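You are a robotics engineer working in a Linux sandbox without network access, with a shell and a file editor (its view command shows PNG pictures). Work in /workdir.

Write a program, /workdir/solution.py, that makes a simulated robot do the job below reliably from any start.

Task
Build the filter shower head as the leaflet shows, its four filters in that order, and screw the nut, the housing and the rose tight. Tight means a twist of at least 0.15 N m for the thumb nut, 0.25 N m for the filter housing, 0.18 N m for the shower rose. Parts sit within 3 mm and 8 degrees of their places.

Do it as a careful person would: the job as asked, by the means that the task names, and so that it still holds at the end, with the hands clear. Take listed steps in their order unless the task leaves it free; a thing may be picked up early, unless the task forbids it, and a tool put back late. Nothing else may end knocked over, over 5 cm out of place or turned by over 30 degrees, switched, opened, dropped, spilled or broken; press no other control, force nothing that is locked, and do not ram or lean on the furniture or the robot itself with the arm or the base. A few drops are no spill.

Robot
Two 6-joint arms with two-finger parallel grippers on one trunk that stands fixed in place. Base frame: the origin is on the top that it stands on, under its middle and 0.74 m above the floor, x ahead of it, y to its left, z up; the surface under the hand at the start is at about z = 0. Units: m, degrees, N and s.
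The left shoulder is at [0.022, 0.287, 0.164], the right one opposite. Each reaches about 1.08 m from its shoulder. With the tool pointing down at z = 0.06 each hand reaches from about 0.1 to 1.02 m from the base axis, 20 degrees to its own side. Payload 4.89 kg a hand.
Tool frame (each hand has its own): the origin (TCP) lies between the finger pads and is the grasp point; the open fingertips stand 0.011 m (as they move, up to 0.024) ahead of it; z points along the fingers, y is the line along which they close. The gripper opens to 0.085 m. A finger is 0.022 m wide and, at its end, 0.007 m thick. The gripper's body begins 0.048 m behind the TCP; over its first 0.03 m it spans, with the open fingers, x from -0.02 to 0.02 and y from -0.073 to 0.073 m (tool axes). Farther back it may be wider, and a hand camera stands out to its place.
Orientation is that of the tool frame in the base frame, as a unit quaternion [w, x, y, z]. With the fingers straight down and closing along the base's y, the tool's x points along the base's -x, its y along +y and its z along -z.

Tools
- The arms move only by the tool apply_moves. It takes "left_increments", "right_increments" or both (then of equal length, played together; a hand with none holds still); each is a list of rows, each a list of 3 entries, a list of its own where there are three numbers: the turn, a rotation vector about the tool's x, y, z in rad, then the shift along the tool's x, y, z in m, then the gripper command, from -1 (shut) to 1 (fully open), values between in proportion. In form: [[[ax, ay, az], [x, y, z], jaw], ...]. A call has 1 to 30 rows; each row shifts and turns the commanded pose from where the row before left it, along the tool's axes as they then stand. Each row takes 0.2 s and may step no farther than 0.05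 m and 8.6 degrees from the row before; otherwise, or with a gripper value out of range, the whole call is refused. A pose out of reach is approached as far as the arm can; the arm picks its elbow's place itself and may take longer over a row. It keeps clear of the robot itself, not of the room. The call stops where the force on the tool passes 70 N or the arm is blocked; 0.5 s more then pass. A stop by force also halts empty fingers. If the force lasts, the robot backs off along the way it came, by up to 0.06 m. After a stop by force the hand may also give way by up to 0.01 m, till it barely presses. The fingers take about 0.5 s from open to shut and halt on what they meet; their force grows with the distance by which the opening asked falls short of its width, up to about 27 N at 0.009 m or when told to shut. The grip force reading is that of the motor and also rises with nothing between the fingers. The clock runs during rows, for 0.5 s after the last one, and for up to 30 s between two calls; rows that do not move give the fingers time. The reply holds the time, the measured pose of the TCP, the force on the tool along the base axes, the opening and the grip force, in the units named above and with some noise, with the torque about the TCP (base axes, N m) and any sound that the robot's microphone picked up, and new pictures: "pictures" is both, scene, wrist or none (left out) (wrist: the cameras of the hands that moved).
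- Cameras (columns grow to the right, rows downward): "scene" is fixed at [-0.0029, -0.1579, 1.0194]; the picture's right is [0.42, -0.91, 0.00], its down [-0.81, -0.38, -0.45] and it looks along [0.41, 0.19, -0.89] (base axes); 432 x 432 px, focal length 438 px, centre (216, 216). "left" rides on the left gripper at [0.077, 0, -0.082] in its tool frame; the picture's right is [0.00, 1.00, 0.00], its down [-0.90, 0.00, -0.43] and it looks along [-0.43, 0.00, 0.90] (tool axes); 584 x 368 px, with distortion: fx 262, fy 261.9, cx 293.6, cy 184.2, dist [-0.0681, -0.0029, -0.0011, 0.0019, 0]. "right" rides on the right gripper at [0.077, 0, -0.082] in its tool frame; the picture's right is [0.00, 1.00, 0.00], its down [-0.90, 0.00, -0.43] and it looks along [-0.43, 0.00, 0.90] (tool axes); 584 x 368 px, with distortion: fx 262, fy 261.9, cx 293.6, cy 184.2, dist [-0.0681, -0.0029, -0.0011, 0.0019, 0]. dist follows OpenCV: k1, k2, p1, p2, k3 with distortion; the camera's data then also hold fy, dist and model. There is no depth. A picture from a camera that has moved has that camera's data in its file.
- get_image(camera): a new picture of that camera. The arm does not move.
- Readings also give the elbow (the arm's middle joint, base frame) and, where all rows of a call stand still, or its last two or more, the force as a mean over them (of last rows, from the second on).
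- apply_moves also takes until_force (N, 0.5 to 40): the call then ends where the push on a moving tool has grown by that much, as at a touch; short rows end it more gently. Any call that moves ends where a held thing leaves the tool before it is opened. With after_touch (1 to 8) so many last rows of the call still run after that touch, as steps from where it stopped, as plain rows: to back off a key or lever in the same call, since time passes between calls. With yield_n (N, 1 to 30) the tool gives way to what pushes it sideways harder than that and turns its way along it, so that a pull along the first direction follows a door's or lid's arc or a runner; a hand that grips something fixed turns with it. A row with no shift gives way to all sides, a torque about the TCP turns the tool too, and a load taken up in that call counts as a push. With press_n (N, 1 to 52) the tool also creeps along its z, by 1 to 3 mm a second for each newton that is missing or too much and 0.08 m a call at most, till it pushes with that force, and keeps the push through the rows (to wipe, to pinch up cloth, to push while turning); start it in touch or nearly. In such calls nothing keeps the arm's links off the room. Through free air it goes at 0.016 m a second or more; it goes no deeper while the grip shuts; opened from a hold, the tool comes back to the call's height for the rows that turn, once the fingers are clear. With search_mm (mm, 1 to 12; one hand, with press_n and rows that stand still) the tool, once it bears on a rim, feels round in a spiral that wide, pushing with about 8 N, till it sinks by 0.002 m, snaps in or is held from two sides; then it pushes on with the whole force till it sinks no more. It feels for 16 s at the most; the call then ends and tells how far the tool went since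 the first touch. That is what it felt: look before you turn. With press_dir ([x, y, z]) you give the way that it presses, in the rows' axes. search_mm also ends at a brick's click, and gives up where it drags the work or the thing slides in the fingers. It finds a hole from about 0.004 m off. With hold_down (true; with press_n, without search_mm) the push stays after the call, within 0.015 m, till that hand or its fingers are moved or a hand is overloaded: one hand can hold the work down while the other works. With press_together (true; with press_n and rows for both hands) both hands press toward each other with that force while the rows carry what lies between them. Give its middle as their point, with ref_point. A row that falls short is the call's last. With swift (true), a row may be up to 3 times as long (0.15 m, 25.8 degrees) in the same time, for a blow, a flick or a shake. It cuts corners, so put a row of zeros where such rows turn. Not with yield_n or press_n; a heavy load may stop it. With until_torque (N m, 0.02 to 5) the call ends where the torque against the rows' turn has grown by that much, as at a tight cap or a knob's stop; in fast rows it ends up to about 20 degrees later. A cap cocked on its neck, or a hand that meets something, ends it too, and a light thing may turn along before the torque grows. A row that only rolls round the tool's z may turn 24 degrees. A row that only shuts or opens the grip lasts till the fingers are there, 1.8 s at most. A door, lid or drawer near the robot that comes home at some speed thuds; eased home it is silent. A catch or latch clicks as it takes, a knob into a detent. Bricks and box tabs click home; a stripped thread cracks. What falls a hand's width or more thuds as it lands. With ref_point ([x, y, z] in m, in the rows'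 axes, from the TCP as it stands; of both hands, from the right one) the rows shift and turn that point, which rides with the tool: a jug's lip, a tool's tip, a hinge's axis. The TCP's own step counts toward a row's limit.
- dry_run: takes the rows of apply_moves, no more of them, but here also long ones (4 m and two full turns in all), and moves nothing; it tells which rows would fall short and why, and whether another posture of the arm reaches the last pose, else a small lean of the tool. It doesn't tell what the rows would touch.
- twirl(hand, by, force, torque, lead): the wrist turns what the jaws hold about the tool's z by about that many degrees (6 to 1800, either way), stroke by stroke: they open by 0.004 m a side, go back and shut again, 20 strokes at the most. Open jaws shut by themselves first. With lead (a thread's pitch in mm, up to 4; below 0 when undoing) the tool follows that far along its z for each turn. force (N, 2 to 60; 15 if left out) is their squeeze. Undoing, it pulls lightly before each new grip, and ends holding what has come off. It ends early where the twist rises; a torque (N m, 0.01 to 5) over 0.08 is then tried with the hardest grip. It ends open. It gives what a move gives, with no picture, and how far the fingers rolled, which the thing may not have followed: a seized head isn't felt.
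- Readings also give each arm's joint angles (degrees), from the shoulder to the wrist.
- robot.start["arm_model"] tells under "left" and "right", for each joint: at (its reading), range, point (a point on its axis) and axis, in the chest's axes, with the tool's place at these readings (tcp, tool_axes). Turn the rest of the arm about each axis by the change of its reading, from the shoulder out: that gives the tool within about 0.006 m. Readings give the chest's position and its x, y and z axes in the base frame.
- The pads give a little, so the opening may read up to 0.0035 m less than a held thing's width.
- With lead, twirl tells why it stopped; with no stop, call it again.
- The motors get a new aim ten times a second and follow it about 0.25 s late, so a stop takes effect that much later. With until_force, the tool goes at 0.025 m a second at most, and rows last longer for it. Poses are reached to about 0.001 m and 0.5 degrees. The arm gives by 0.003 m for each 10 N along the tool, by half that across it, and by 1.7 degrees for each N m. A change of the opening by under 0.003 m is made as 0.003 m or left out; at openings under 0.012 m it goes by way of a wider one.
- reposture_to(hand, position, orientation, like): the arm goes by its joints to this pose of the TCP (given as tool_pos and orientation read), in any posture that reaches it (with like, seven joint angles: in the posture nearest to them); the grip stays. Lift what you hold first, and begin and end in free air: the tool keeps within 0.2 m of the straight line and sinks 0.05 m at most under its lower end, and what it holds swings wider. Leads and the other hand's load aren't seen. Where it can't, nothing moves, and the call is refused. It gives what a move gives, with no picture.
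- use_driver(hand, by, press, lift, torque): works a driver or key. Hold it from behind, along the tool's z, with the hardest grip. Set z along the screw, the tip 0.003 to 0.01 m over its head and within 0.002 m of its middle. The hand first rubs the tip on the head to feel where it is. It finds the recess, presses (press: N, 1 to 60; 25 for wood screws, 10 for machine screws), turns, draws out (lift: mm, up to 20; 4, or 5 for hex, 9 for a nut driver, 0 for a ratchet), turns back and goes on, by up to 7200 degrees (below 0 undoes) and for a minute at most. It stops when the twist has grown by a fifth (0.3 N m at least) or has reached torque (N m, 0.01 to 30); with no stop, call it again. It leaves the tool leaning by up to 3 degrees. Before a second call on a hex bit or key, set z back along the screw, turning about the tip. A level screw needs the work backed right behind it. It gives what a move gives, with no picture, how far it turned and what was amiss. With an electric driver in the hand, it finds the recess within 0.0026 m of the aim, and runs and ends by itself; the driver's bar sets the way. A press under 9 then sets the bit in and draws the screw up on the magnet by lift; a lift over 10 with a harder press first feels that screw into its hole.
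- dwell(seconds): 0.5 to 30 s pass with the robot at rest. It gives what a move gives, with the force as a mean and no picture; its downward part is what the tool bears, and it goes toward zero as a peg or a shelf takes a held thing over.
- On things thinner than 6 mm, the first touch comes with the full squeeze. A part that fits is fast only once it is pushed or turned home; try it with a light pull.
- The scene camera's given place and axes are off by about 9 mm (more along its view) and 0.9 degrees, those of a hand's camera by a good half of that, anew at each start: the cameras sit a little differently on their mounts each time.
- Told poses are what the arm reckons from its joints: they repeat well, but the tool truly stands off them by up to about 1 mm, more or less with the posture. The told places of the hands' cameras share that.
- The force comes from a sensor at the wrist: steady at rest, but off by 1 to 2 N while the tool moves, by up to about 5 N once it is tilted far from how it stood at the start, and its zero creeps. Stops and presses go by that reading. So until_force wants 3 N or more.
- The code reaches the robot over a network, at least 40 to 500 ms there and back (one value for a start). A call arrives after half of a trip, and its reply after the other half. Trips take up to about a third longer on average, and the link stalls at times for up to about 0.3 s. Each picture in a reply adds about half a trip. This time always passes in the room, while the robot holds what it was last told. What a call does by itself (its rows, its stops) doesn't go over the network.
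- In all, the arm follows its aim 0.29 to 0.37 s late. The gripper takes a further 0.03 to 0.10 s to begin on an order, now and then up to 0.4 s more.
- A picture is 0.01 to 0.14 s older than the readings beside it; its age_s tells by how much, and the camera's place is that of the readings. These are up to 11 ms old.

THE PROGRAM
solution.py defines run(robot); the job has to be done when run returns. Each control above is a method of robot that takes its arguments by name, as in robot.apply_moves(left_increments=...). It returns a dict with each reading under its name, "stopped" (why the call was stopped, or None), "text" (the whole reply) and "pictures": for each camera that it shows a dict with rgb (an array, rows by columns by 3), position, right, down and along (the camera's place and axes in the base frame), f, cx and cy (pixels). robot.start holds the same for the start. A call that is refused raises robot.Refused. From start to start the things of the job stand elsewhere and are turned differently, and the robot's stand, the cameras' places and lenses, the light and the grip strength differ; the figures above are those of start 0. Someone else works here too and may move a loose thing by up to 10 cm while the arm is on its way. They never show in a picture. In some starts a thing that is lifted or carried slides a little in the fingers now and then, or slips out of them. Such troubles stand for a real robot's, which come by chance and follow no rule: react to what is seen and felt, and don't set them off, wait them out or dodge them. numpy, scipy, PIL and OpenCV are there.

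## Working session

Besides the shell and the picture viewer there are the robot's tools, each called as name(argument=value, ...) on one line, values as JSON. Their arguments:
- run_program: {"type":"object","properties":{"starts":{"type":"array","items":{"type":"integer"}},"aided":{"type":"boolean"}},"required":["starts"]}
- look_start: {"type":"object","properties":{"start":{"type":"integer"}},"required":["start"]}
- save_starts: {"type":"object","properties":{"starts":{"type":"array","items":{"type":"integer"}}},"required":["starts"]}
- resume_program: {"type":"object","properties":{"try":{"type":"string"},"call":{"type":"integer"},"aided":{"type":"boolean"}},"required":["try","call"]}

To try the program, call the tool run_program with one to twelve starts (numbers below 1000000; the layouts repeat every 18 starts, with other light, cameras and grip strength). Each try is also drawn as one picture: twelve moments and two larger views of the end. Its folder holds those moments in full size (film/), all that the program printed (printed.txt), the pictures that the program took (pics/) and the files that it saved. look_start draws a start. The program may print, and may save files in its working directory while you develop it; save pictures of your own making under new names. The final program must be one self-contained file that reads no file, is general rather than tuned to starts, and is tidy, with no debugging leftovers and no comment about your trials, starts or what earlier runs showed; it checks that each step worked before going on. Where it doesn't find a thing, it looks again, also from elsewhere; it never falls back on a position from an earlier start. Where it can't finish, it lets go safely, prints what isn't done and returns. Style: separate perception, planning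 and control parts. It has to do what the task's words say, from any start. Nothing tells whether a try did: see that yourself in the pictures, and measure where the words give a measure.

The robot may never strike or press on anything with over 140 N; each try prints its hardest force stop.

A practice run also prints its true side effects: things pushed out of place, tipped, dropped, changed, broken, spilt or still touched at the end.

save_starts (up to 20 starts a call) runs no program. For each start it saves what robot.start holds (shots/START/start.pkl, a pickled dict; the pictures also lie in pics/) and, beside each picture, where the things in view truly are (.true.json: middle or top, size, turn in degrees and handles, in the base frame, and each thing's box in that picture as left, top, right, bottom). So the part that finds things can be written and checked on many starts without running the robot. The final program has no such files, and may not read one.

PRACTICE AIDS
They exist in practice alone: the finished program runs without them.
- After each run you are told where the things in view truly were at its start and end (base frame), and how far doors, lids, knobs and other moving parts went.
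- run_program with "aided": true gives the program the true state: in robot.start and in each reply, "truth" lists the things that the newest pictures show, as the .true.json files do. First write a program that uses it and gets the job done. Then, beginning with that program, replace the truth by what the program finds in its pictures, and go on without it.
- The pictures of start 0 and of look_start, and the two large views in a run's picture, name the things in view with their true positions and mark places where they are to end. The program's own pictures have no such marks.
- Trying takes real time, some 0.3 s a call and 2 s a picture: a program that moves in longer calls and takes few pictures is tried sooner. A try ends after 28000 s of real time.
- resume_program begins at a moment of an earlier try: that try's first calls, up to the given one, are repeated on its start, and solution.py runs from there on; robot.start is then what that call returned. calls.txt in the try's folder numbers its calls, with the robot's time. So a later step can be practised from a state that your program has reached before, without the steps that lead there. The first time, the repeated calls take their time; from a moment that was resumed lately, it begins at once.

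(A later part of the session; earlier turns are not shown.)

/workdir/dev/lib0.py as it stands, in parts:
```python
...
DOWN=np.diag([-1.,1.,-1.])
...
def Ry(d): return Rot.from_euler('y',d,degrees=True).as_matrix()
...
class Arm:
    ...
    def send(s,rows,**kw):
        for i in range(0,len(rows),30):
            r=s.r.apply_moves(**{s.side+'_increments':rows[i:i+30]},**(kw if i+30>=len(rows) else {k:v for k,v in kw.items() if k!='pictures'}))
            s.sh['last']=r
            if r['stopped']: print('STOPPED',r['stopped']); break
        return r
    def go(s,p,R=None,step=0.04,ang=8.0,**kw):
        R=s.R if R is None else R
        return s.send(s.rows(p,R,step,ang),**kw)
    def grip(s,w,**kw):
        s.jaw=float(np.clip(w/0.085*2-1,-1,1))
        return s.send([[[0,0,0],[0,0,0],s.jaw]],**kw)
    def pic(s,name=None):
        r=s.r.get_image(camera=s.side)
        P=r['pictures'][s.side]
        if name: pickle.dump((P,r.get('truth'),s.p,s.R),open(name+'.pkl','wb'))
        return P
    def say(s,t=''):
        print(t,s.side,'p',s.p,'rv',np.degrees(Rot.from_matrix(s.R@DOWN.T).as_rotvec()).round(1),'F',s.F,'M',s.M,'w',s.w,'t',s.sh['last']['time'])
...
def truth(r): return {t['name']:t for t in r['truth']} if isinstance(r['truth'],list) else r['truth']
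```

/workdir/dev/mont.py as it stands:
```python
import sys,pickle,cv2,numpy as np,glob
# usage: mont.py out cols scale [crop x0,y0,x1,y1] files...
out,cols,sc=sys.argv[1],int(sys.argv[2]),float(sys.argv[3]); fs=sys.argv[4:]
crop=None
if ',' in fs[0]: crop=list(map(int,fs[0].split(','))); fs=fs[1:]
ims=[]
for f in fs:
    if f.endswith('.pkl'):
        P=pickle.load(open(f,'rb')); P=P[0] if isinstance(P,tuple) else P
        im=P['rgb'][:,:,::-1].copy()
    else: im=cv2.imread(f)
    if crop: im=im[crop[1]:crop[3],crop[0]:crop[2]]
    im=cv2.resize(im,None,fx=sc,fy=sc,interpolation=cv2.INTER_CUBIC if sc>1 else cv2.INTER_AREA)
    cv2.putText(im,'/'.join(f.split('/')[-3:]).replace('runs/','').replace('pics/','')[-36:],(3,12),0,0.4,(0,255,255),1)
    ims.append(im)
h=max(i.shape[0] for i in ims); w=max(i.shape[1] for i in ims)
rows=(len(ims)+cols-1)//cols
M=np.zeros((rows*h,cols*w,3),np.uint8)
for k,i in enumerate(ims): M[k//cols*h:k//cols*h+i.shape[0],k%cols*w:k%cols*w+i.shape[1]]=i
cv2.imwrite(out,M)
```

```bash
cd /workdir; R=$(ls -d runs/* | tail -1); cat $R/printed.txt; python3 dev/mont.py v/a.png 3 1 $R/ring*.pkl $R/fing{85,40,0}.pkl
```

```text
still left p [0.43   0.03   0.0598] rv [0.  0.  0.1] F [-0.1 -0.4  0.4] M [ 0.06 -0.02  0.02] w 0.0852 t 6.5
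still left p [0.43   0.03   0.0598] rv [0.  0.  0.1] F [-0.1 -0.4  0.4] M [ 0.06 -0.02  0.01] w 0.0852 t 7.5
still left p [0.43   0.03   0.0598] rv [0.  0.  0.1] F [-0.1 -0.1  0.3] M [ 0.02 -0.03  0.02] w 0.0852 t 8.5
still left p [0.43   0.03   0.0598] rv [0.  0.  0.1] F [-0.1 -0.2  0.3] M [ 0.03 -0.02  0.02] w 0.0852 t 9.5
small left p [0.43   0.03   0.0598] rv [0.  0.  0.1] F [-0.1 -0.3  0.5] M [ 0.06 -0.03  0.01] w 0.0852 t 10.5
small left p [0.43   0.03   0.0598] rv [0.  0.  0.1] F [-0.1 -0.3  0.4] M [ 0.04 -0.02  0.01] w 0.0852 t 11.5
small left p [0.429  0.0297 0.0598] rv [0.  0.  0.1] F [-0.3 -0.1  0.2] M [ 0.04 -0.04  0.02] w 0.0852 t 12.5
small left p [0.4291 0.0297 0.0599] rv [0.  0.  0.1] F [-0.3 -0.2  0.2] M [ 0.04 -0.03  0.02] w 0.0852 t 13.5
STOPPED stopped in row 13 (left hand): the force on the tool changed by as much as was asked; the commanded pose now lies on the row's line, as far along as the tool got
touch 0.085 left p [0.4303 0.0298 0.0228] rv [0.  0.  0.1] F [-0.6 -0.2  0.7] M [ 0.05 -0.09  0.  ] w 0.0852 t 18.9
    left p [0.4303 0.0298 0.0228] rv [0.  0.  0.1] F [-0.6 -0.2  0.6] M [ 0.05 -0.08  0.01] w 0.0852 t 20.0
STOPPED stopped in row 9 (left hand): the force on the tool changed by as much as was asked; the commanded pose now lies on the row's line, as far along as the tool got
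touch 0.07 left p [0.4298 0.0301 0.0279] rv [0.  0.  0.1] F [-0.4 -0.5  1.1] M [ 0.09 -0.04  0.  ] w 0.0704 t 24.9
    left p [0.4298 0.0301 0.0279] rv [0.  0.  0.1] F [-0.6 -0.4  0.8] M [ 0.08 -0.04  0.01] w 0.0704 t 26.1
STOPPED stopped in row 8 (left hand): the force on the tool changed by as much as was asked; the commanded pose now lies on the row's line, as far along as the tool got
touch 0.057 left p [0.4304 0.03   0.0314] rv [0.  0.  0.1] F [-0.2 -0.4  1.1] M [ 0.08 -0.06  0.02] w 0.0576 t 30.8
    left p [0.4304 0.0299 0.0315] rv [0.  0.  0.1] F [-0.4 -0.2  0.3] M [ 0.04 -0.04  0.03] w 0.0572 t 31.9
STOPPED stopped in row 7 (left hand): the force on the tool changed by as much as was asked; the commanded pose now lies on the row's line, as far along as the tool got
touch 0.04 left p [0.4299 0.0305 0.0344] rv [0.  0.  0.1] F [-0.2 -0.6  0.8] M [ 0.1  -0.05  0.01] w 0.0404 t 36.4
    left p [0.4299 0.0305 0.0344] rv [0.  0.  0.1] F [-0.6 -0.7  0.8] M [ 0.12 -0.05  0.01] w 0.0404 t 37.5
STOPPED stopped in row 6 (left hand): the force on the tool changed by as much as was asked; the commanded pose now lies on the row's line, as far along as the tool got
touch 0.028 left p [0.4305 0.0297 0.0357] rv [ 0.   0.1 -0.5] F [-0.1 -0.3  0.5] M [ 0.06 -0.03  0.  ] w 0.0284 t 41.8
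    left p [0.4305 0.0297 0.0357] rv [ 0.   0.1 -0.5] F [ 0.  -0.2  0.3] M [0.04 0.   0.  ] w 0.0284 t 42.9
STOPPED stopped in row 6 (left hand): the force on the tool changed by as much as was asked; the commanded pose now lies on the row's line, as far along as the tool got
touch 0.0 left p [0.4296 0.0298 0.0356] rv [0.  0.1 0.1] F [-0.3 -0.4  0.3] M [ 0.06 -0.04  0.  ] w 0.0 t 47.5
    left p [0.4296 0.0298 0.0357] rv [0.  0.1 0.1] F [-0.5 -0.6  0.1] M [ 0.09 -0.08  0.01] w 0.0 t 48.7
time: 47.5
left_tool_pos: [0.4296, 0.0298, 0.0356]
left_orientation: [-0.001, -0.001, 1.0, 0.0]
left_force: [-0.3, -0.4, 0.3]
left_moment: [0.06, -0.04, 0.0]
left_opening: 0.0
left_gripper_force: 19.3
left_joint angles: [32.1, 20.7, 0.0, 115.6, 136.3, 90.0, 32.2]
left_elbow: [0.1841, 0.334, 0.5619]
right_tool_pos: [0.4002, -0.3989, 0.2999]
right_orientation: [0.0, 0.0, 1.0, 0.0]
right_force: [0.5, 0.0, -0.1]
right_moment: [0.02, 0.08, -0.01]
right_opening: 0.0852
right_gripper_force: 0.1
right_joint angles: [-19.7, -24.8, 0.0, 116.0, 91.1, 90.0, -19.6]
right_elbow: [-0.1059, -0.353, 0.55]
left joints allow a turn about the tool's z of: [200.0, -140.0]
chest position: [-0.0002, -0.0002, 0.1638]
chest axes: [[1.0, 0.0, 0.0], [0.0, 1.0, 0.0], [0.0, 0.0, 1.0]]
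stopped in row 6 (left hand): the force on the tool changed by as much as was asked; the commanded pose now lies on the row's line, as far along as the tool got
tool z [-0.5    0.    -0.866] tool x [-0.866  0.     0.5  ]
ring left p [0.3036 0.0799 0.037 ] rv [ 0.1 29.9  0.1] F [1.6 0.3 1.3] M [-0.02  0.07  0.  ] w 0.0748 t 55.9
 left p [0.3036 0.0799 0.0371] rv [ 0.1 29.9  0.1] F [1.4 0.4 1.4] M [-0.05  0.06  0.  ] w 0.06 t 57.3
0.1
 left p [0.3036 0.0799 0.0371] rv [ 0.1 29.9  0.1] F [1.4 0.3 1.3] M [-0.02  0.05  0.  ] w 0.0568 t 58.5
2.4
 left p [0.3036 0.0799 0.0372] rv [ 0.1 29.9  0.1] F [1.7 0.1 1.8] M [ 0.02  0.1  -0.02] w 0.0568 t 59.9
9.2
STOPPED stopped in row 4 (left hand): the held thing left the tool; the commanded pose is now the measured one
 left p [0.3033 0.0799 0.0516] rv [ 0.1 29.9  0.1] F [1.4 0.2 1.1] M [-0.01  0.08 -0.02] w 0.0528 t 61.3
[{'name': 'sealing ring', 'centre': [0.295, 0.08, 0.023], 'size': [0.057, 0.057, 0.004], 'yaw': -90.0, 'tilt': 0, 'foot_top_z': [0.021, 0.025]}]
```

View /workdir/v/a.png

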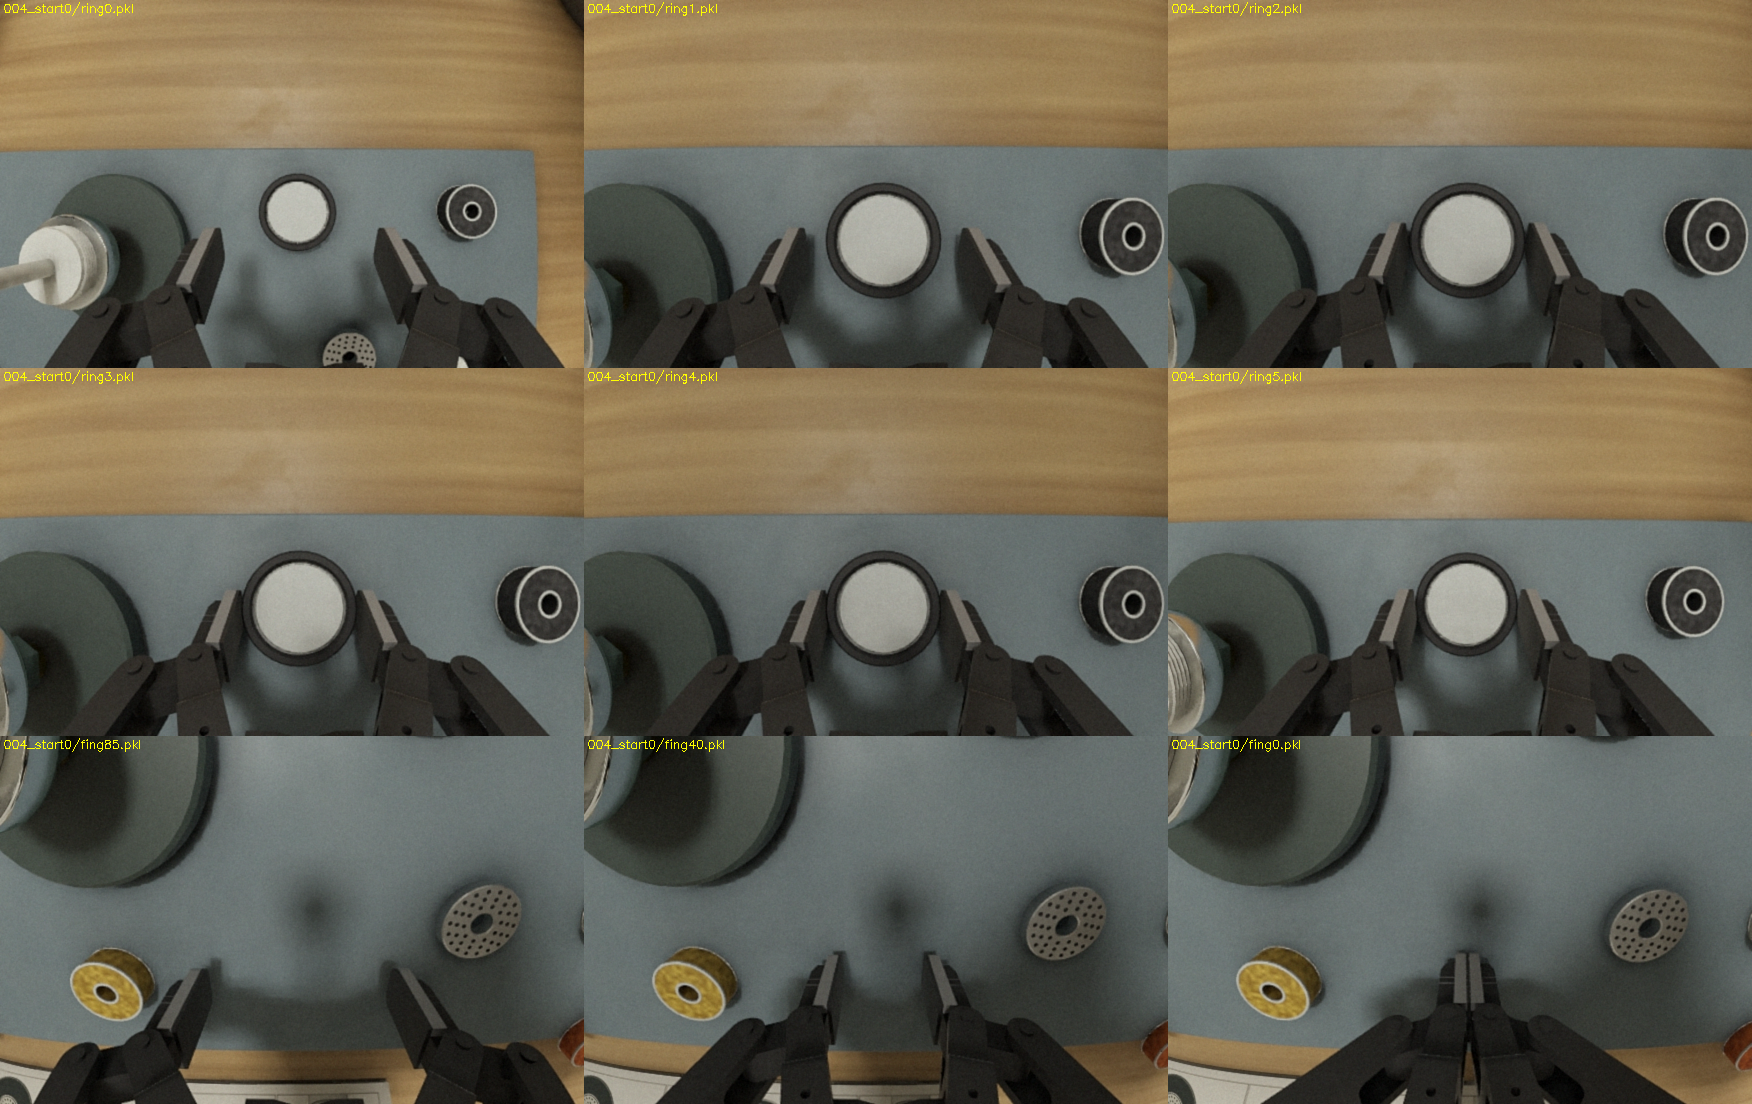

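```bash
cd /workdir; cat > dev/e4.py <<'EOF'
def run(robot):
    sh={'last':robot.start}
    L=Arm(robot,'left',sh); A=Arm(robot,'right',sh)
    T=truth(robot.start)
    C={k:np.array(v['centre']) for k,v in T.items()}
    L.go([0.42,0.3,0.3],DOWN)
    # washer from the side: camera low on the robot's side
    A.go([0.3,-0.3,0.2],DOWN)
    R=Ry(-45)@DOWN
    A.go([0.25,-0.275,0.12],R); A.go([0.262,-0.275,0.048],R,step=0.02); A.say(); A.pic('washerside')
    A.go([0.25,-0.275,0.12],R); A.go([0.4,-0.4,0.3],DOWN)
    L.go([0.25,0.09,0.25],DOWN); L.go([0.24,0.08,0.12],R); L.go([0.25,0.08,0.048],R,step=0.02); L.pic('ringside')
    L.go([0.24,0.08,0.12],R)
    c=C['sealing ring']
    L.go([c[0],c[1],0.1],DOWN); L.grip(0.066)
    L.go([c[0],c[1],0.0215+0.0195],DOWN,step=0.01); L.say()
    for k,w in enumerate((0.056,0.053,0.05)):
        r=L.grip(w); L.say(); print(r['left_gripper_force']); L.pic(f'ring{k+2}')
    L.go(L.p+[0,0,0.02],DOWN,step=0.003); L.say(); L.pic('ring5')
    r=robot.get_image(camera='left'); print([t for t in r['truth'] if 'ring' in t['name']])
EOF
cat dev/lib0.py dev/e4.py > solution.py
```

```text
(no output)
```

run_program(starts=[0], aided=true)

```text
start 0: the program ran to its end; ended at 28 s after 24 calls; force stops 0; side effects: none; picture: runs/005_start0/film.png
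truly, at the start (base frame, m): sealing ring middle [0.295, 0.08, 0.023], turned -90.0 degrees; strainer middle [0.405, 0.119, 0.016], turned -13.0 degrees; fleece filter middle [0.399, 0.204, 0.02], turned 95.0 degrees; zinc filter middle [0.441, -0.073, 0.02], turned 170.0 degrees; carbon filter middle [0.295, 0.209, 0.02], turned 116.0 degrees; ceramic filter middle [0.502, 0.242, 0.02], turned 54.0 degrees; washer middle [0.295, -0.275, 0.023], turned -90.0 degrees; thumb nut middle [0.342, -0.217, 0.018], turned 5.0 degrees; filter housing middle [0.452, -0.249, 0.039], turned 21.0 degrees; shower rose middle [0.465, -0.354, 0.033], turned 40.0 degrees; shower head leaflet middle [0.651, -0.108, 0.133], turned -89.0 degrees; filter base middle [0.325, -0.06, 0.088], turned -90.0 degrees; shower parts board middle [0.375, -0.06, 0.012], turned -90.0 degrees
truly, at the end (base frame, m): sealing ring middle [0.293, 0.088, 0.022], turned -92.0 degrees; strainer middle [0.405, 0.119, 0.016], turned -13.0 degrees; zinc filter middle [0.441, -0.073, 0.02], turned 170.0 degrees; carbon filter middle [0.295, 0.209, 0.02], turned 116.0 degrees; ceramic filter middle [0.502, 0.242, 0.02], turned 54.0 degrees; washer middle [0.295, -0.275, 0.023], turned -90.0 degrees; thumb nut middle [0.342, -0.217, 0.018], turned 5.0 degrees; filter housing middle [0.448, -0.236, 0.039], turned 106.0 degrees; shower rose middle [0.465, -0.354, 0.033], turned 40.0 degrees; filter base middle [0.325, -0.06, 0.088], turned -90.0 degrees; shower parts board middle [0.375, -0.06, 0.012], turned -90.0 degrees; shower head leaflet middle [0.651, -0.108, 0.133], turned -89.0 degrees
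 right p [ 0.271  -0.2854  0.1541] rv [  0.2 -26.   -0.1] F [-0.8 -1.   0.3] M [ 0.13 -0.09  0.07] w 0.0852 t 6.7
 left p [0.2951 0.0803 0.0407] rv [ 0.  -0.1 -0.2] F [-0.2 -0.2  0.4] M [ 0.01 -0.03  0.  ] w 0.0664 t 22.3
 left p [0.2951 0.0802 0.0407] rv [ 0.  -0.1 -0.2] F [ 0.  -0.1  0.7] M [ 0.02 -0.01  0.  ] w 0.0568 t 23.5
1.5
 left p [0.2951 0.0802 0.0408] rv [ 0.  -0.1 -0.2] F [-0.1 -0.2  1. ] M [ 0.03 -0.01  0.  ] w 0.0568 t 24.7
9.6
 left p [0.2951 0.0802 0.0409] rv [ 0.1 -0.1 -0.2] F [-0.2  0.   0.9] M [ 0.01 -0.03  0.  ] w 0.0568 t 25.9
15.3
STOPPED stopped in row 4 (left hand): the held thing left the tool; the commanded pose is now the measured one
 left p [0.2956 0.0806 0.0504] rv [ 0.  -0.1 -0.2] F [-0.7 -0.3  0. ] M [ 0.05 -0.09 -0.02] w 0.0504 t 27.4
[{'name': 'sealing ring', 'centre': [0.293, 0.088, 0.023], 'size': [0.057, 0.057, 0.004], 'yaw': -92.0, 'tilt': 18, 'foot_top_z': [0.01, 0.035]}]
```

```bash
cd /workdir; R=$(ls -d runs/* | tail -1); python3 dev/mont.py v/a.png 2 2.5 150,100,450,320 $R/washerside.pkl $R/ringside.pkl $R/ring{4,5}.pkl
```

```text
(no output)
```

View /workdir/v/a.png

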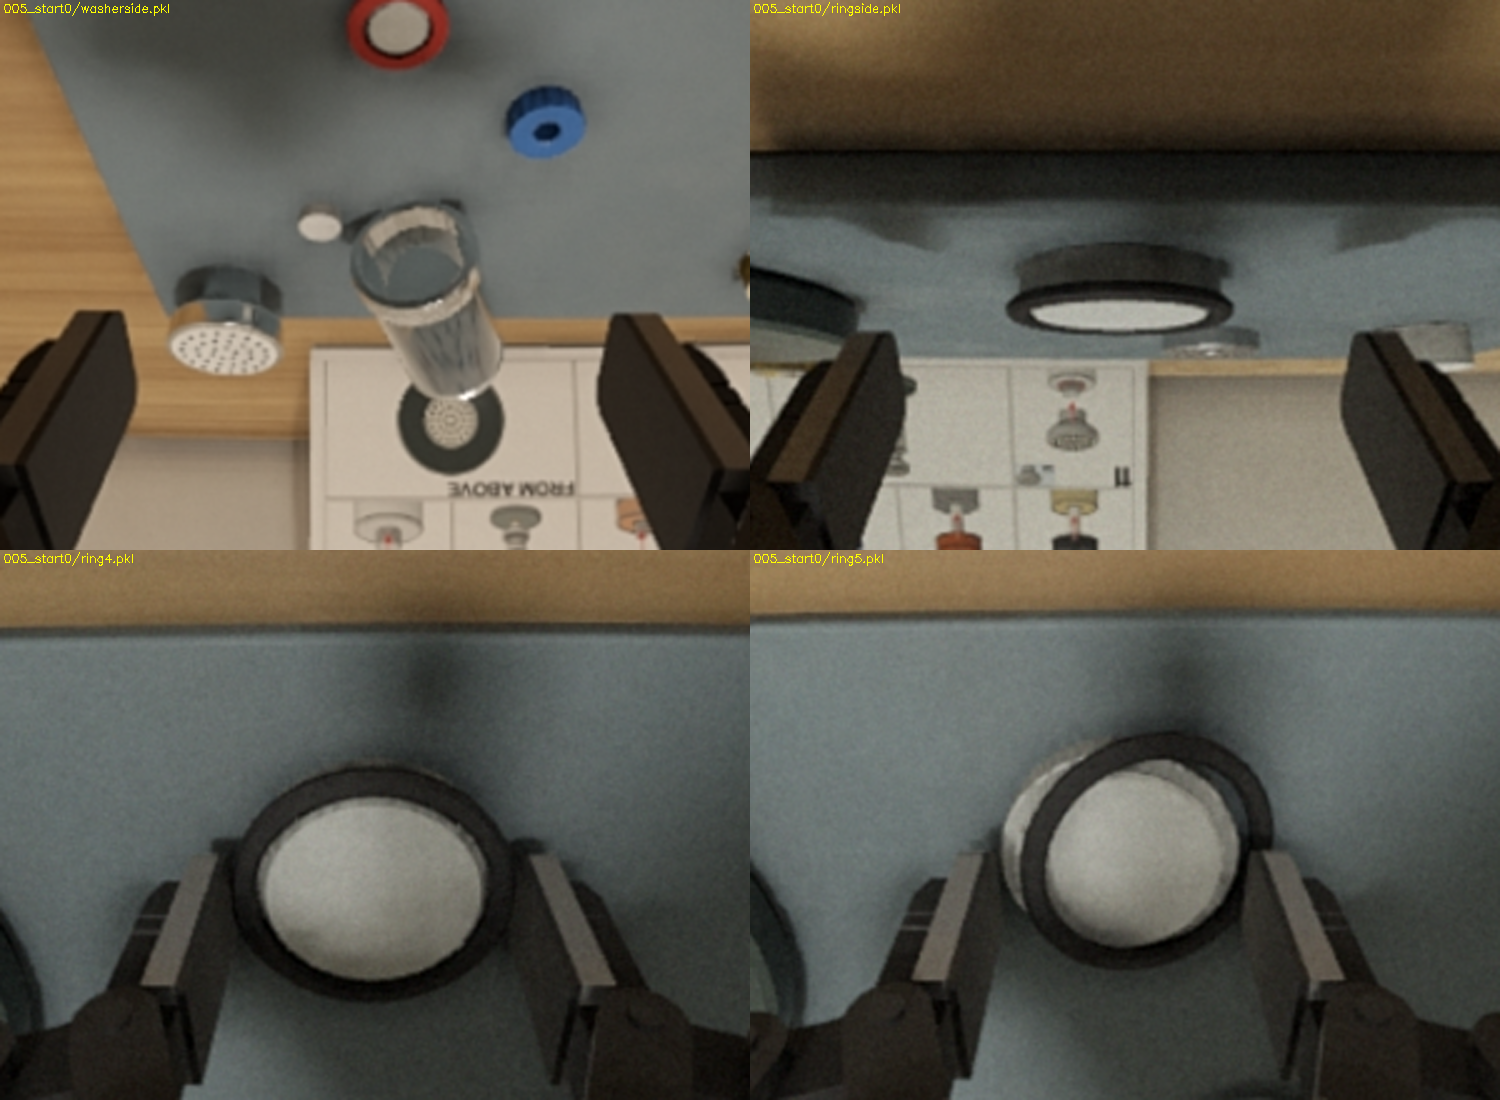

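```bash
cd /workdir; cat >> dev/lib0.py <<'EOF'
def tip(w): return float(np.interp(w,[0,0.014,0.028,0.04,0.057,0.07,0.085],[0.0236,0.0241,0.0237,0.0224,0.0194,0.0159,0.0108]))
def tr(r,*names):
    for t in r.get('truth') or []:
        if any(n in t['name'] for n in names): print('   TRUE',t['name'],t['centre'],'yaw',t['yaw'],'tilt',t['tilt'],t['foot_top_z'])
EOF
cat > dev/e5.py <<'EOF'
def run(robot):
    sh={'last':robot.start}
    L=Arm(robot,'left',sh); A=Arm(robot,'right',sh)
    T=truth(robot.start)
    C={k:np.array(v['centre']) for k,v in T.items()}
    c=C['sealing ring']
    L.go([c[0],c[1]+0.03,0.25],DOWN)
    L.go([c[0],c[1],0.1],DOWN); L.grip(0.066)
    L.go([c[0],c[1],0.016+0.0195],DOWN,step=0.01); L.say()
    for k,w in enumerate((0.05,)):
        r=L.grip(w); L.say(); print(r['left_gripper_force'])
    for i in range(6):
        r=L.send([[[0,0,0],[0,0,-0.002],L.jaw]]); L.say()
    tr(robot.get_image(camera='left'),'ring')
    L.go(L.p+[0,0,0.02],DOWN,step=0.003); L.say()
    tr(robot.get_image(camera='left'),'ring')
    L.go(L.p+[0,0,0.05],DOWN,step=0.01); L.say()
    tr(robot.get_image(camera='left'),'ring')
EOF
cat dev/lib0.py dev/e5.py > solution.py
```

```text
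(no output)
```

run_program(starts=[0,1], aided=true)

```text
start 0: the program ran to its end; ended at 19 s after 16 calls; force stops 0; side effects: none; picture: runs/006_start0/film.png
truly, at the start (base frame, m): sealing ring middle [0.295, 0.08, 0.023], turned -90.0 degrees; strainer middle [0.405, 0.119, 0.016], turned -13.0 degrees; fleece filter middle [0.399, 0.204, 0.02], turned 95.0 degrees; zinc filter middle [0.441, -0.073, 0.02], turned 170.0 degrees; carbon filter middle [0.295, 0.209, 0.02], turned 116.0 degrees; ceramic filter middle [0.502, 0.242, 0.02], turned 54.0 degrees; washer middle [0.295, -0.275, 0.023], turned -90.0 degrees; thumb nut middle [0.342, -0.217, 0.018], turned 5.0 degrees; filter housing middle [0.452, -0.249, 0.039], turned 21.0 degrees; shower rose middle [0.465, -0.354, 0.033], turned 40.0 degrees; shower head leaflet middle [0.651, -0.108, 0.133], turned -89.0 degrees; filter base middle [0.325, -0.06, 0.088], turned -90.0 degrees; shower parts board middle [0.375, -0.06, 0.012], turned -90.0 degrees
truly, at the end (base frame, m): sealing ring middle [0.294, 0.076, 0.023], turned -90.0 degrees; strainer middle [0.405, 0.12, 0.016], turned -13.0 degrees; fleece filter middle [0.399, 0.205, 0.02], turned 95.0 degrees; zinc filter middle [0.441, -0.072, 0.02], turned 169.0 degrees; carbon filter middle [0.295, 0.21, 0.02], turned 116.0 degrees; ceramic filter middle [0.502, 0.243, 0.02], turned 54.0 degrees; washer middle [0.295, -0.274, 0.023], turned -90.0 degrees; thumb nut middle [0.342, -0.216, 0.018], turned 5.0 degrees; filter housing middle [0.447, -0.234, 0.039], turned 106.0 degrees; shower rose middle [0.465, -0.353, 0.033], turned 40.0 degrees; filter base middle [0.325, -0.059, 0.088], turned -90.0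 degrees; shower parts board middle [0.375, -0.059, 0.012], turned -90.0 degrees; shower head leaflet middle [0.651, -0.108, 0.133], turned -89.0 degrees
 left p [0.2947 0.08   0.0355] rv [0.  0.2 0.1] F [-0.3 -0.3  0. ] M [ 0.05 -0.05 -0.01] w 0.0664 t 7.1
 left p [0.2947 0.08   0.0355] rv [0.  0.2 0.1] F [-0.1  0.   0.3] M [ 0.01 -0.03  0.  ] w 0.0568 t 8.3
15.6
 left p [0.2949 0.0799 0.0377] rv [0.  0.2 0.1] F [-0.7 -0.2  2. ] M [-0.03 -0.01 -0.02] w 0.0536 t 9.3
 left p [0.2947 0.08   0.0394] rv [-0.1  0.2  0.1] F [ 0.1 -5.1 -3. ] M [ 0.08 -0.07  0.01] w 0.052 t 10.3
 left p [0.2948 0.0799 0.0407] rv [-0.1  0.3  0.1] F [-0.4  0.   0. ] M [ 0.01 -0.07  0.  ] w 0.0524 t 11.3
STOPPED stopped in row 1 (left hand): the held thing left the tool; the commanded pose is now the measured one
 left p [0.2951 0.0805 0.0445] rv [-0.1  0.2  0.1] F [-1.   2.1  4.2] M [-0.08 -0.05 -0.03] w 0.0516 t 12.8
 left p [0.2949 0.0802 0.0449] rv [0.  0.2 0.1] F [-0.4  0.3 -0.1] M [-0.03 -0.06  0.  ] w 0.05 t 13.8
 left p [0.295  0.0803 0.047 ] rv [0.  0.2 0.1] F [-0.1 -0.1 -0.3] M [ 0.02 -0.02 -0.02] w 0.05 t 14.8
   TRUE sealing ring [0.294, 0.076, 0.023] yaw -90.0 tilt 10 [0.016, 0.031]
 left p [0.2947 0.0801 0.0673] rv [0.  0.2 0.1] F [-0.4 -0.2  0. ] M [ 0.04 -0.05 -0.02] w 0.05 t 17.2
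   TRUE sealing ring [0.294, 0.076, 0.023] yaw -90.0 tilt 10 [0.016, 0.031]
 left p [0.2946 0.0801 0.117 ] rv [ 0.1 -0.3  0.1] F [-0.4 -0.3 -0.4] M [ 0.05 -0.06 -0.04] w 0.05 t 19.2
   TRUE sealing ring [0.294, 0.076, 0.023] yaw -90.0 tilt 10 [0.016, 0.031]

start 1: the program ran to its end; ended at 25 s after 16 calls; force stops 0; side effects: none; picture: runs/006_start1/film.png
truly, at the start (base frame, m): sealing ring middle [0.295, 0.08, 0.023], turned -90.0 degrees; strainer middle [0.427, -0.002, 0.016], turned -172.0 degrees; fleece filter middle [0.293, 0.153, 0.02], turned -8.0 degrees; zinc filter middle [0.501, 0.097, 0.02], turned 12.0 degrees; carbon filter middle [0.356, 0.235, 0.02], turned 125.0 degrees; ceramic filter middle [0.445, 0.25, 0.02], turned 66.0 degrees; washer middle [0.295, -0.275, 0.023], turned -90.0 degrees; thumb nut middle [0.464, -0.301, 0.018], turned -12.0 degrees; filter housing middle [0.388, 0.08, 0.039], turned 124.0 degrees; shower rose middle [0.321, -0.185, 0.033], turned 7.0 degrees; shower head leaflet middle [0.64, 0.029, 0.133], turned -90.0 degrees; shower parts board middle [0.375, -0.06, 0.012], turned -90.0 degrees; filter base middle [0.325, -0.06, 0.088], turned -90.0 degrees
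truly, at the end (base frame, m): sealing ring middle [0.327, 0.03, 0.014], turned 153.0 degrees; strainer middle [0.427, -0.002, 0.016], turned -172.0 degrees; fleece filter middle [0.293, 0.153, 0.02], turned -8.0 degrees; zinc filter middle [0.501, 0.097, 0.02], turned 12.0 degrees; carbon filter middle [0.356, 0.235, 0.02], turned 125.0 degrees; ceramic filter middle [0.445, 0.25, 0.02], turned 65.0 degrees; washer middle [0.295, -0.275, 0.023], turned -90.0 degrees; thumb nut middle [0.464, -0.301, 0.018], turned -11.0 degrees; filter housing middle [0.357, 0.065, 0.039], turned -153.0 degrees; shower rose middle [0.321, -0.185, 0.033], turned 7.0 degrees; filter base middle [0.325, -0.06, 0.088], turned -90.0 degrees; shower parts board middle [0.375, -0.06, 0.012], turned -90.0 degrees; shower head leaflet middle [0.64, 0.029, 0.133], turned -90.0 degrees
 left p [0.295  0.0801 0.0355] rv [-0.2  0.2  0. ] F [ 0.6  0.  -0.1] M [0.   0.09 0.  ] w 0.0666 t 8.2
 left p [0.2948 0.0801 0.0359] rv [0.3 0.2 0. ] F [ 0.5 -0.4  0. ] M [0.08 0.08 0.  ] w 0.057 t 10.3
25.0
 left p [0.2952 0.08   0.038 ] rv [0.3 0.3 0. ] F [-0.9  0.5  1.5] M [-0.02 -0.06  0.06] w 0.0509 t 12.3
 left p [0.2952 0.08   0.038 ] rv [0.2 0.3 0. ] F [ 1.5 -1.3 -6.5] M [ 0.13 -0.05 -0.02] w 0.0509 t 13.6
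 left p [0.2952 0.08   0.0381] rv [0.2 0.3 0. ] F [ 1.  -0.7 -9.7] M [ 0.08 -0.06 -0.01] w 0.0509 t 14.8
 left p [0.2952 0.08   0.0384] rv [0.2 0.3 0. ] F [  1.1  -1.  -15.5] M [ 0.02 -0.06  0.03] w 0.0509 t 16.1
STOPPED stopped in row 1 (left hand): the held thing left the tool; the commanded pose is now the measured one
 left p [0.2956 0.0802 0.0464] rv [0.1 0.1 0. ] F [0.4 0.2 0. ] M [0.   0.06 0.  ] w 0.0496 t 17.3
 left p [0.2952 0.0803 0.0482] rv [0.1 0.2 0. ] F [ 0.3 -0.1 -0.6] M [ 0.04  0.04 -0.02] w 0.0496 t 18.7
   TRUE sealing ring [0.327, 0.03, 0.014] yaw 153.0 tilt 180 [0.012, 0.016]
 left p [0.2954 0.0801 0.0685] rv [0.1 0.2 0. ] F [ 0.  -0.3 -0.8] M [0.06 0.   0.  ] w 0.0496 t 21.8
   TRUE sealing ring [0.327, 0.03, 0.014] yaw 153.0 tilt 180 [0.012, 0.016]
 left p [0.2954 0.0803 0.1185] rv [-0.3 -0.3  0. ] F [ 0.9  0.2 -1. ] M [-0.04  0.12 -0.01] w 0.0496 t 24.5
   TRUE sealing ring [0.327, 0.03, 0.014] yaw 153.0 tilt 180 [0.012, 0.016]
```

```bash
cd /workdir; cat > dev/e5.py <<'EOF'
def run(robot):
    sh={'last':robot.start}
    L=Arm(robot,'left',sh); A=Arm(robot,'right',sh)
    T=truth(robot.start)
    C={k:np.array(v['centre']) for k,v in T.items()}
    c=C['sealing ring']
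    L.go([c[0],c[1]+0.03,0.25],DOWN)
    L.go([c[0],c[1],0.1],DOWN); L.grip(0.066)
    L.go([c[0],c[1],0.017+0.0195],DOWN,step=0.01); L.say()
    for k,w in enumerate((0.0545,)):
        r=L.grip(w); L.say(); print(r['left_gripper_force'])
    L.pic('r0')
    for i in range(5):
        r=L.send([[[0,0,0],[0,0,-0.002],L.jaw]]); L.say(str(r['left_gripper_force'])); L.pic(f'r{i+1}')
    tr(robot.get_image(camera='left'),'ring')
    L.go(L.p+[0,0,0.02],DOWN,step=0.003); L.say()
    tr(robot.get_image(camera='left'),'ring')
    L.go(L.p+[0,0,0.05],DOWN,step=0.01); L.say()
    tr(robot.get_image(camera='left'),'ring')
EOF
cat dev/lib0.py dev/e5.py > solution.py
```

```text
(no output)
```

run_program(starts=[1], aided=true)

```text
start 1: the program ran to its end; ended at 28 s after 21 calls; force stops 0; side effects: none; picture: runs/007_start1/film.png
truly, at the start (base frame, m): sealing ring middle [0.295, 0.08, 0.023], turned -90.0 degrees; strainer middle [0.427, -0.002, 0.016], turned -172.0 degrees; fleece filter middle [0.293, 0.153, 0.02], turned -8.0 degrees; zinc filter middle [0.501, 0.097, 0.02], turned 12.0 degrees; carbon filter middle [0.356, 0.235, 0.02], turned 125.0 degrees; ceramic filter middle [0.445, 0.25, 0.02], turned 66.0 degrees; washer middle [0.295, -0.275, 0.023], turned -90.0 degrees; thumb nut middle [0.464, -0.301, 0.018], turned -12.0 degrees; filter housing middle [0.388, 0.08, 0.039], turned 124.0 degrees; shower rose middle [0.321, -0.185, 0.033], turned 7.0 degrees; shower head leaflet middle [0.64, 0.029, 0.133], turned -90.0 degrees; shower parts board middle [0.375, -0.06, 0.012], turned -90.0 degrees; filter base middle [0.325, -0.06, 0.088], turned -90.0 degrees
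truly, at the end (base frame, m): sealing ring middle [0.295, 0.08, 0.023], turned -90.0 degrees; strainer middle [0.427, -0.002, 0.016], turned -172.0 degrees; fleece filter middle [0.293, 0.153, 0.02], turned -8.0 degrees; zinc filter middle [0.501, 0.097, 0.02], turned 12.0 degrees; carbon filter middle [0.356, 0.235, 0.02], turned 125.0 degrees; ceramic filter middle [0.445, 0.25, 0.02], turned 65.0 degrees; washer middle [0.295, -0.275, 0.023], turned -90.0 degrees; thumb nut middle [0.464, -0.301, 0.018], turned -12.0 degrees; filter housing middle [0.376, 0.074, 0.039], turned -154.0 degrees; shower rose middle [0.321, -0.185, 0.033], turned 7.0 degrees; filter base middle [0.325, -0.06, 0.088], turned -90.0 degrees; shower parts board middle [0.375, -0.06, 0.012], turned -90.0 degrees; shower head leaflet middle [0.64, 0.029, 0.133], turned -90.0 degrees
 left p [0.2946 0.0803 0.0371] rv [0. 0. 0.] F [ 0.2  0.2 -0.1] M [0.   0.03 0.01] w 0.0666 t 10.0
 left p [0.2945 0.0804 0.0373] rv [0. 0. 0.] F [-0.6  0.6  0.6] M [-0.03 -0.06  0.  ] w 0.057 t 11.5
8.8
4.3 left p [0.2944 0.0805 0.0392] rv [0. 0. 0.] F [ 0.  -0.3 -0.2] M [0.06 0.01 0.  ] w 0.056 t 13.4
1.7 left p [0.2942 0.0804 0.0411] rv [0. 0. 0.] F [-0.6  0.1 -0.5] M [-0.01 -0.09  0.  ] w 0.055 t 15.2
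4.5 left p [0.2942 0.0802 0.043 ] rv [0. 0. 0.] F [-0.4  0.  -0.4] M [ 0.02 -0.04 -0.01] w 0.056 t 17.1
0.8 left p [0.2943 0.0804 0.045 ] rv [0. 0. 0.] F [-0.3  0.4  0.6] M [ 0.01 -0.03 -0.02] w 0.0544 t 19.1
STOPPED stopped in row 1 (left hand): the held thing left the tool; the commanded pose is now the measured one
0.0 left p [0.2943 0.0803 0.0469] rv [0. 0. 0.] F [-0.3  0.1 -0.3] M [ 0.   -0.03  0.  ] w 0.0544 t 20.8
   TRUE sealing ring [0.295, 0.08, 0.023] yaw -90.0 tilt 0 [0.021, 0.025]
 left p [0.2941 0.0804 0.0672] rv [0. 0. 0.] F [ 0.4  0.1 -0.7] M [-0.03  0.06 -0.03] w 0.0544 t 24.6
   TRUE sealing ring [0.295, 0.08, 0.023] yaw -90.0 tilt 0 [0.021, 0.025]
 left p [0.2937 0.0806 0.1173] rv [0. 0. 0.] F [-0.6  0.4 -0.5] M [-0.04 -0.06  0.  ] w 0.0544 t 27.3
   TRUE sealing ring [0.295, 0.08, 0.023] yaw -90.0 tilt 0 [0.021, 0.025]
```

```bash
cd /workdir; R=$(ls -d runs/* | tail -1); python3 dev/mont.py v/a.png 3 2.5 200,160,400,300 $R/r?.pkl
```

```text
(no output)
```

View /workdir/v/a.png

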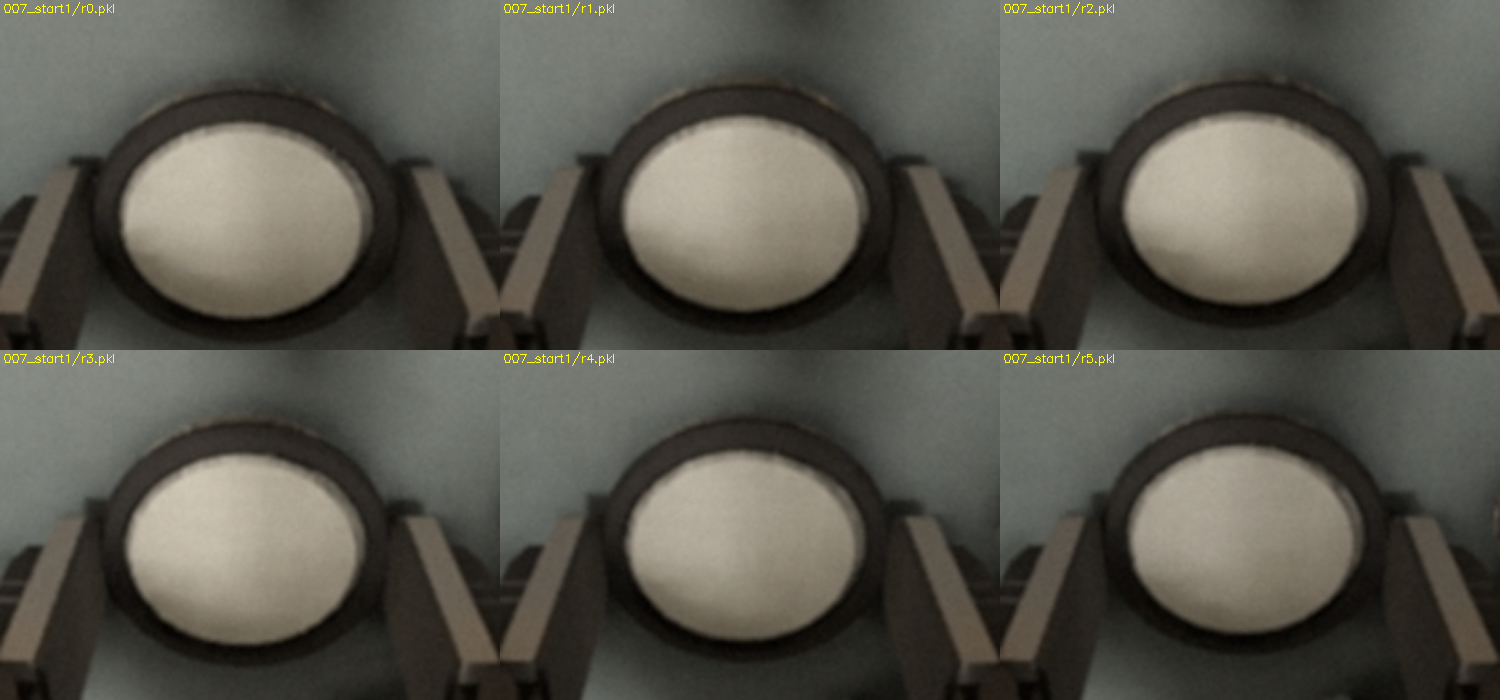

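```bash
cd /workdir; cat > dev/e5.py <<'EOF'
def run(robot):
    sh={'last':robot.start}
    L=Arm(robot,'left',sh); A=Arm(robot,'right',sh)
    T=truth(robot.start)
    C={k:np.array(v['centre']) for k,v in T.items()}
    c=C['sealing ring']
    L.go([c[0],c[1]+0.03,0.25],DOWN)
    L.go([c[0],c[1],0.1],DOWN)
    for w,z,st in ((0.0555,0.014,0.01),(0.0545,0.014,0.003),(0.0535,0.014,0.02),(0.052,0.014,0.003)):
        L.grip(0.066)
        L.go([c[0],c[1],z+0.0195],DOWN,step=0.01); L.say()
        r=L.grip(w); print('w',w,r['left_opening'],r['left_gripper_force'],r['left_force'])
        r=robot.dwell(seconds=3); print('   dwell',r['left_opening'],r['left_gripper_force'],r['left_force'])
        r=L.go(L.p+[0,0,0.02],DOWN,step=st); L.say(str(r['left_gripper_force']))
        r=robot.get_image(camera='left'); tr(r,'ring')
        t=truth(r)['sealing ring']
        if t['centre'][2]>0.03:
            L.pic('held')
            L.go([c[0],c[1],z+0.0195],DOWN,step=0.005); L.grip(0.066); L.go(L.p+[0,0,0.02])
        elif t['tilt']>2: break
EOF
cat dev/lib0.py dev/e5.py > solution.py
```

```text
(no output)
```

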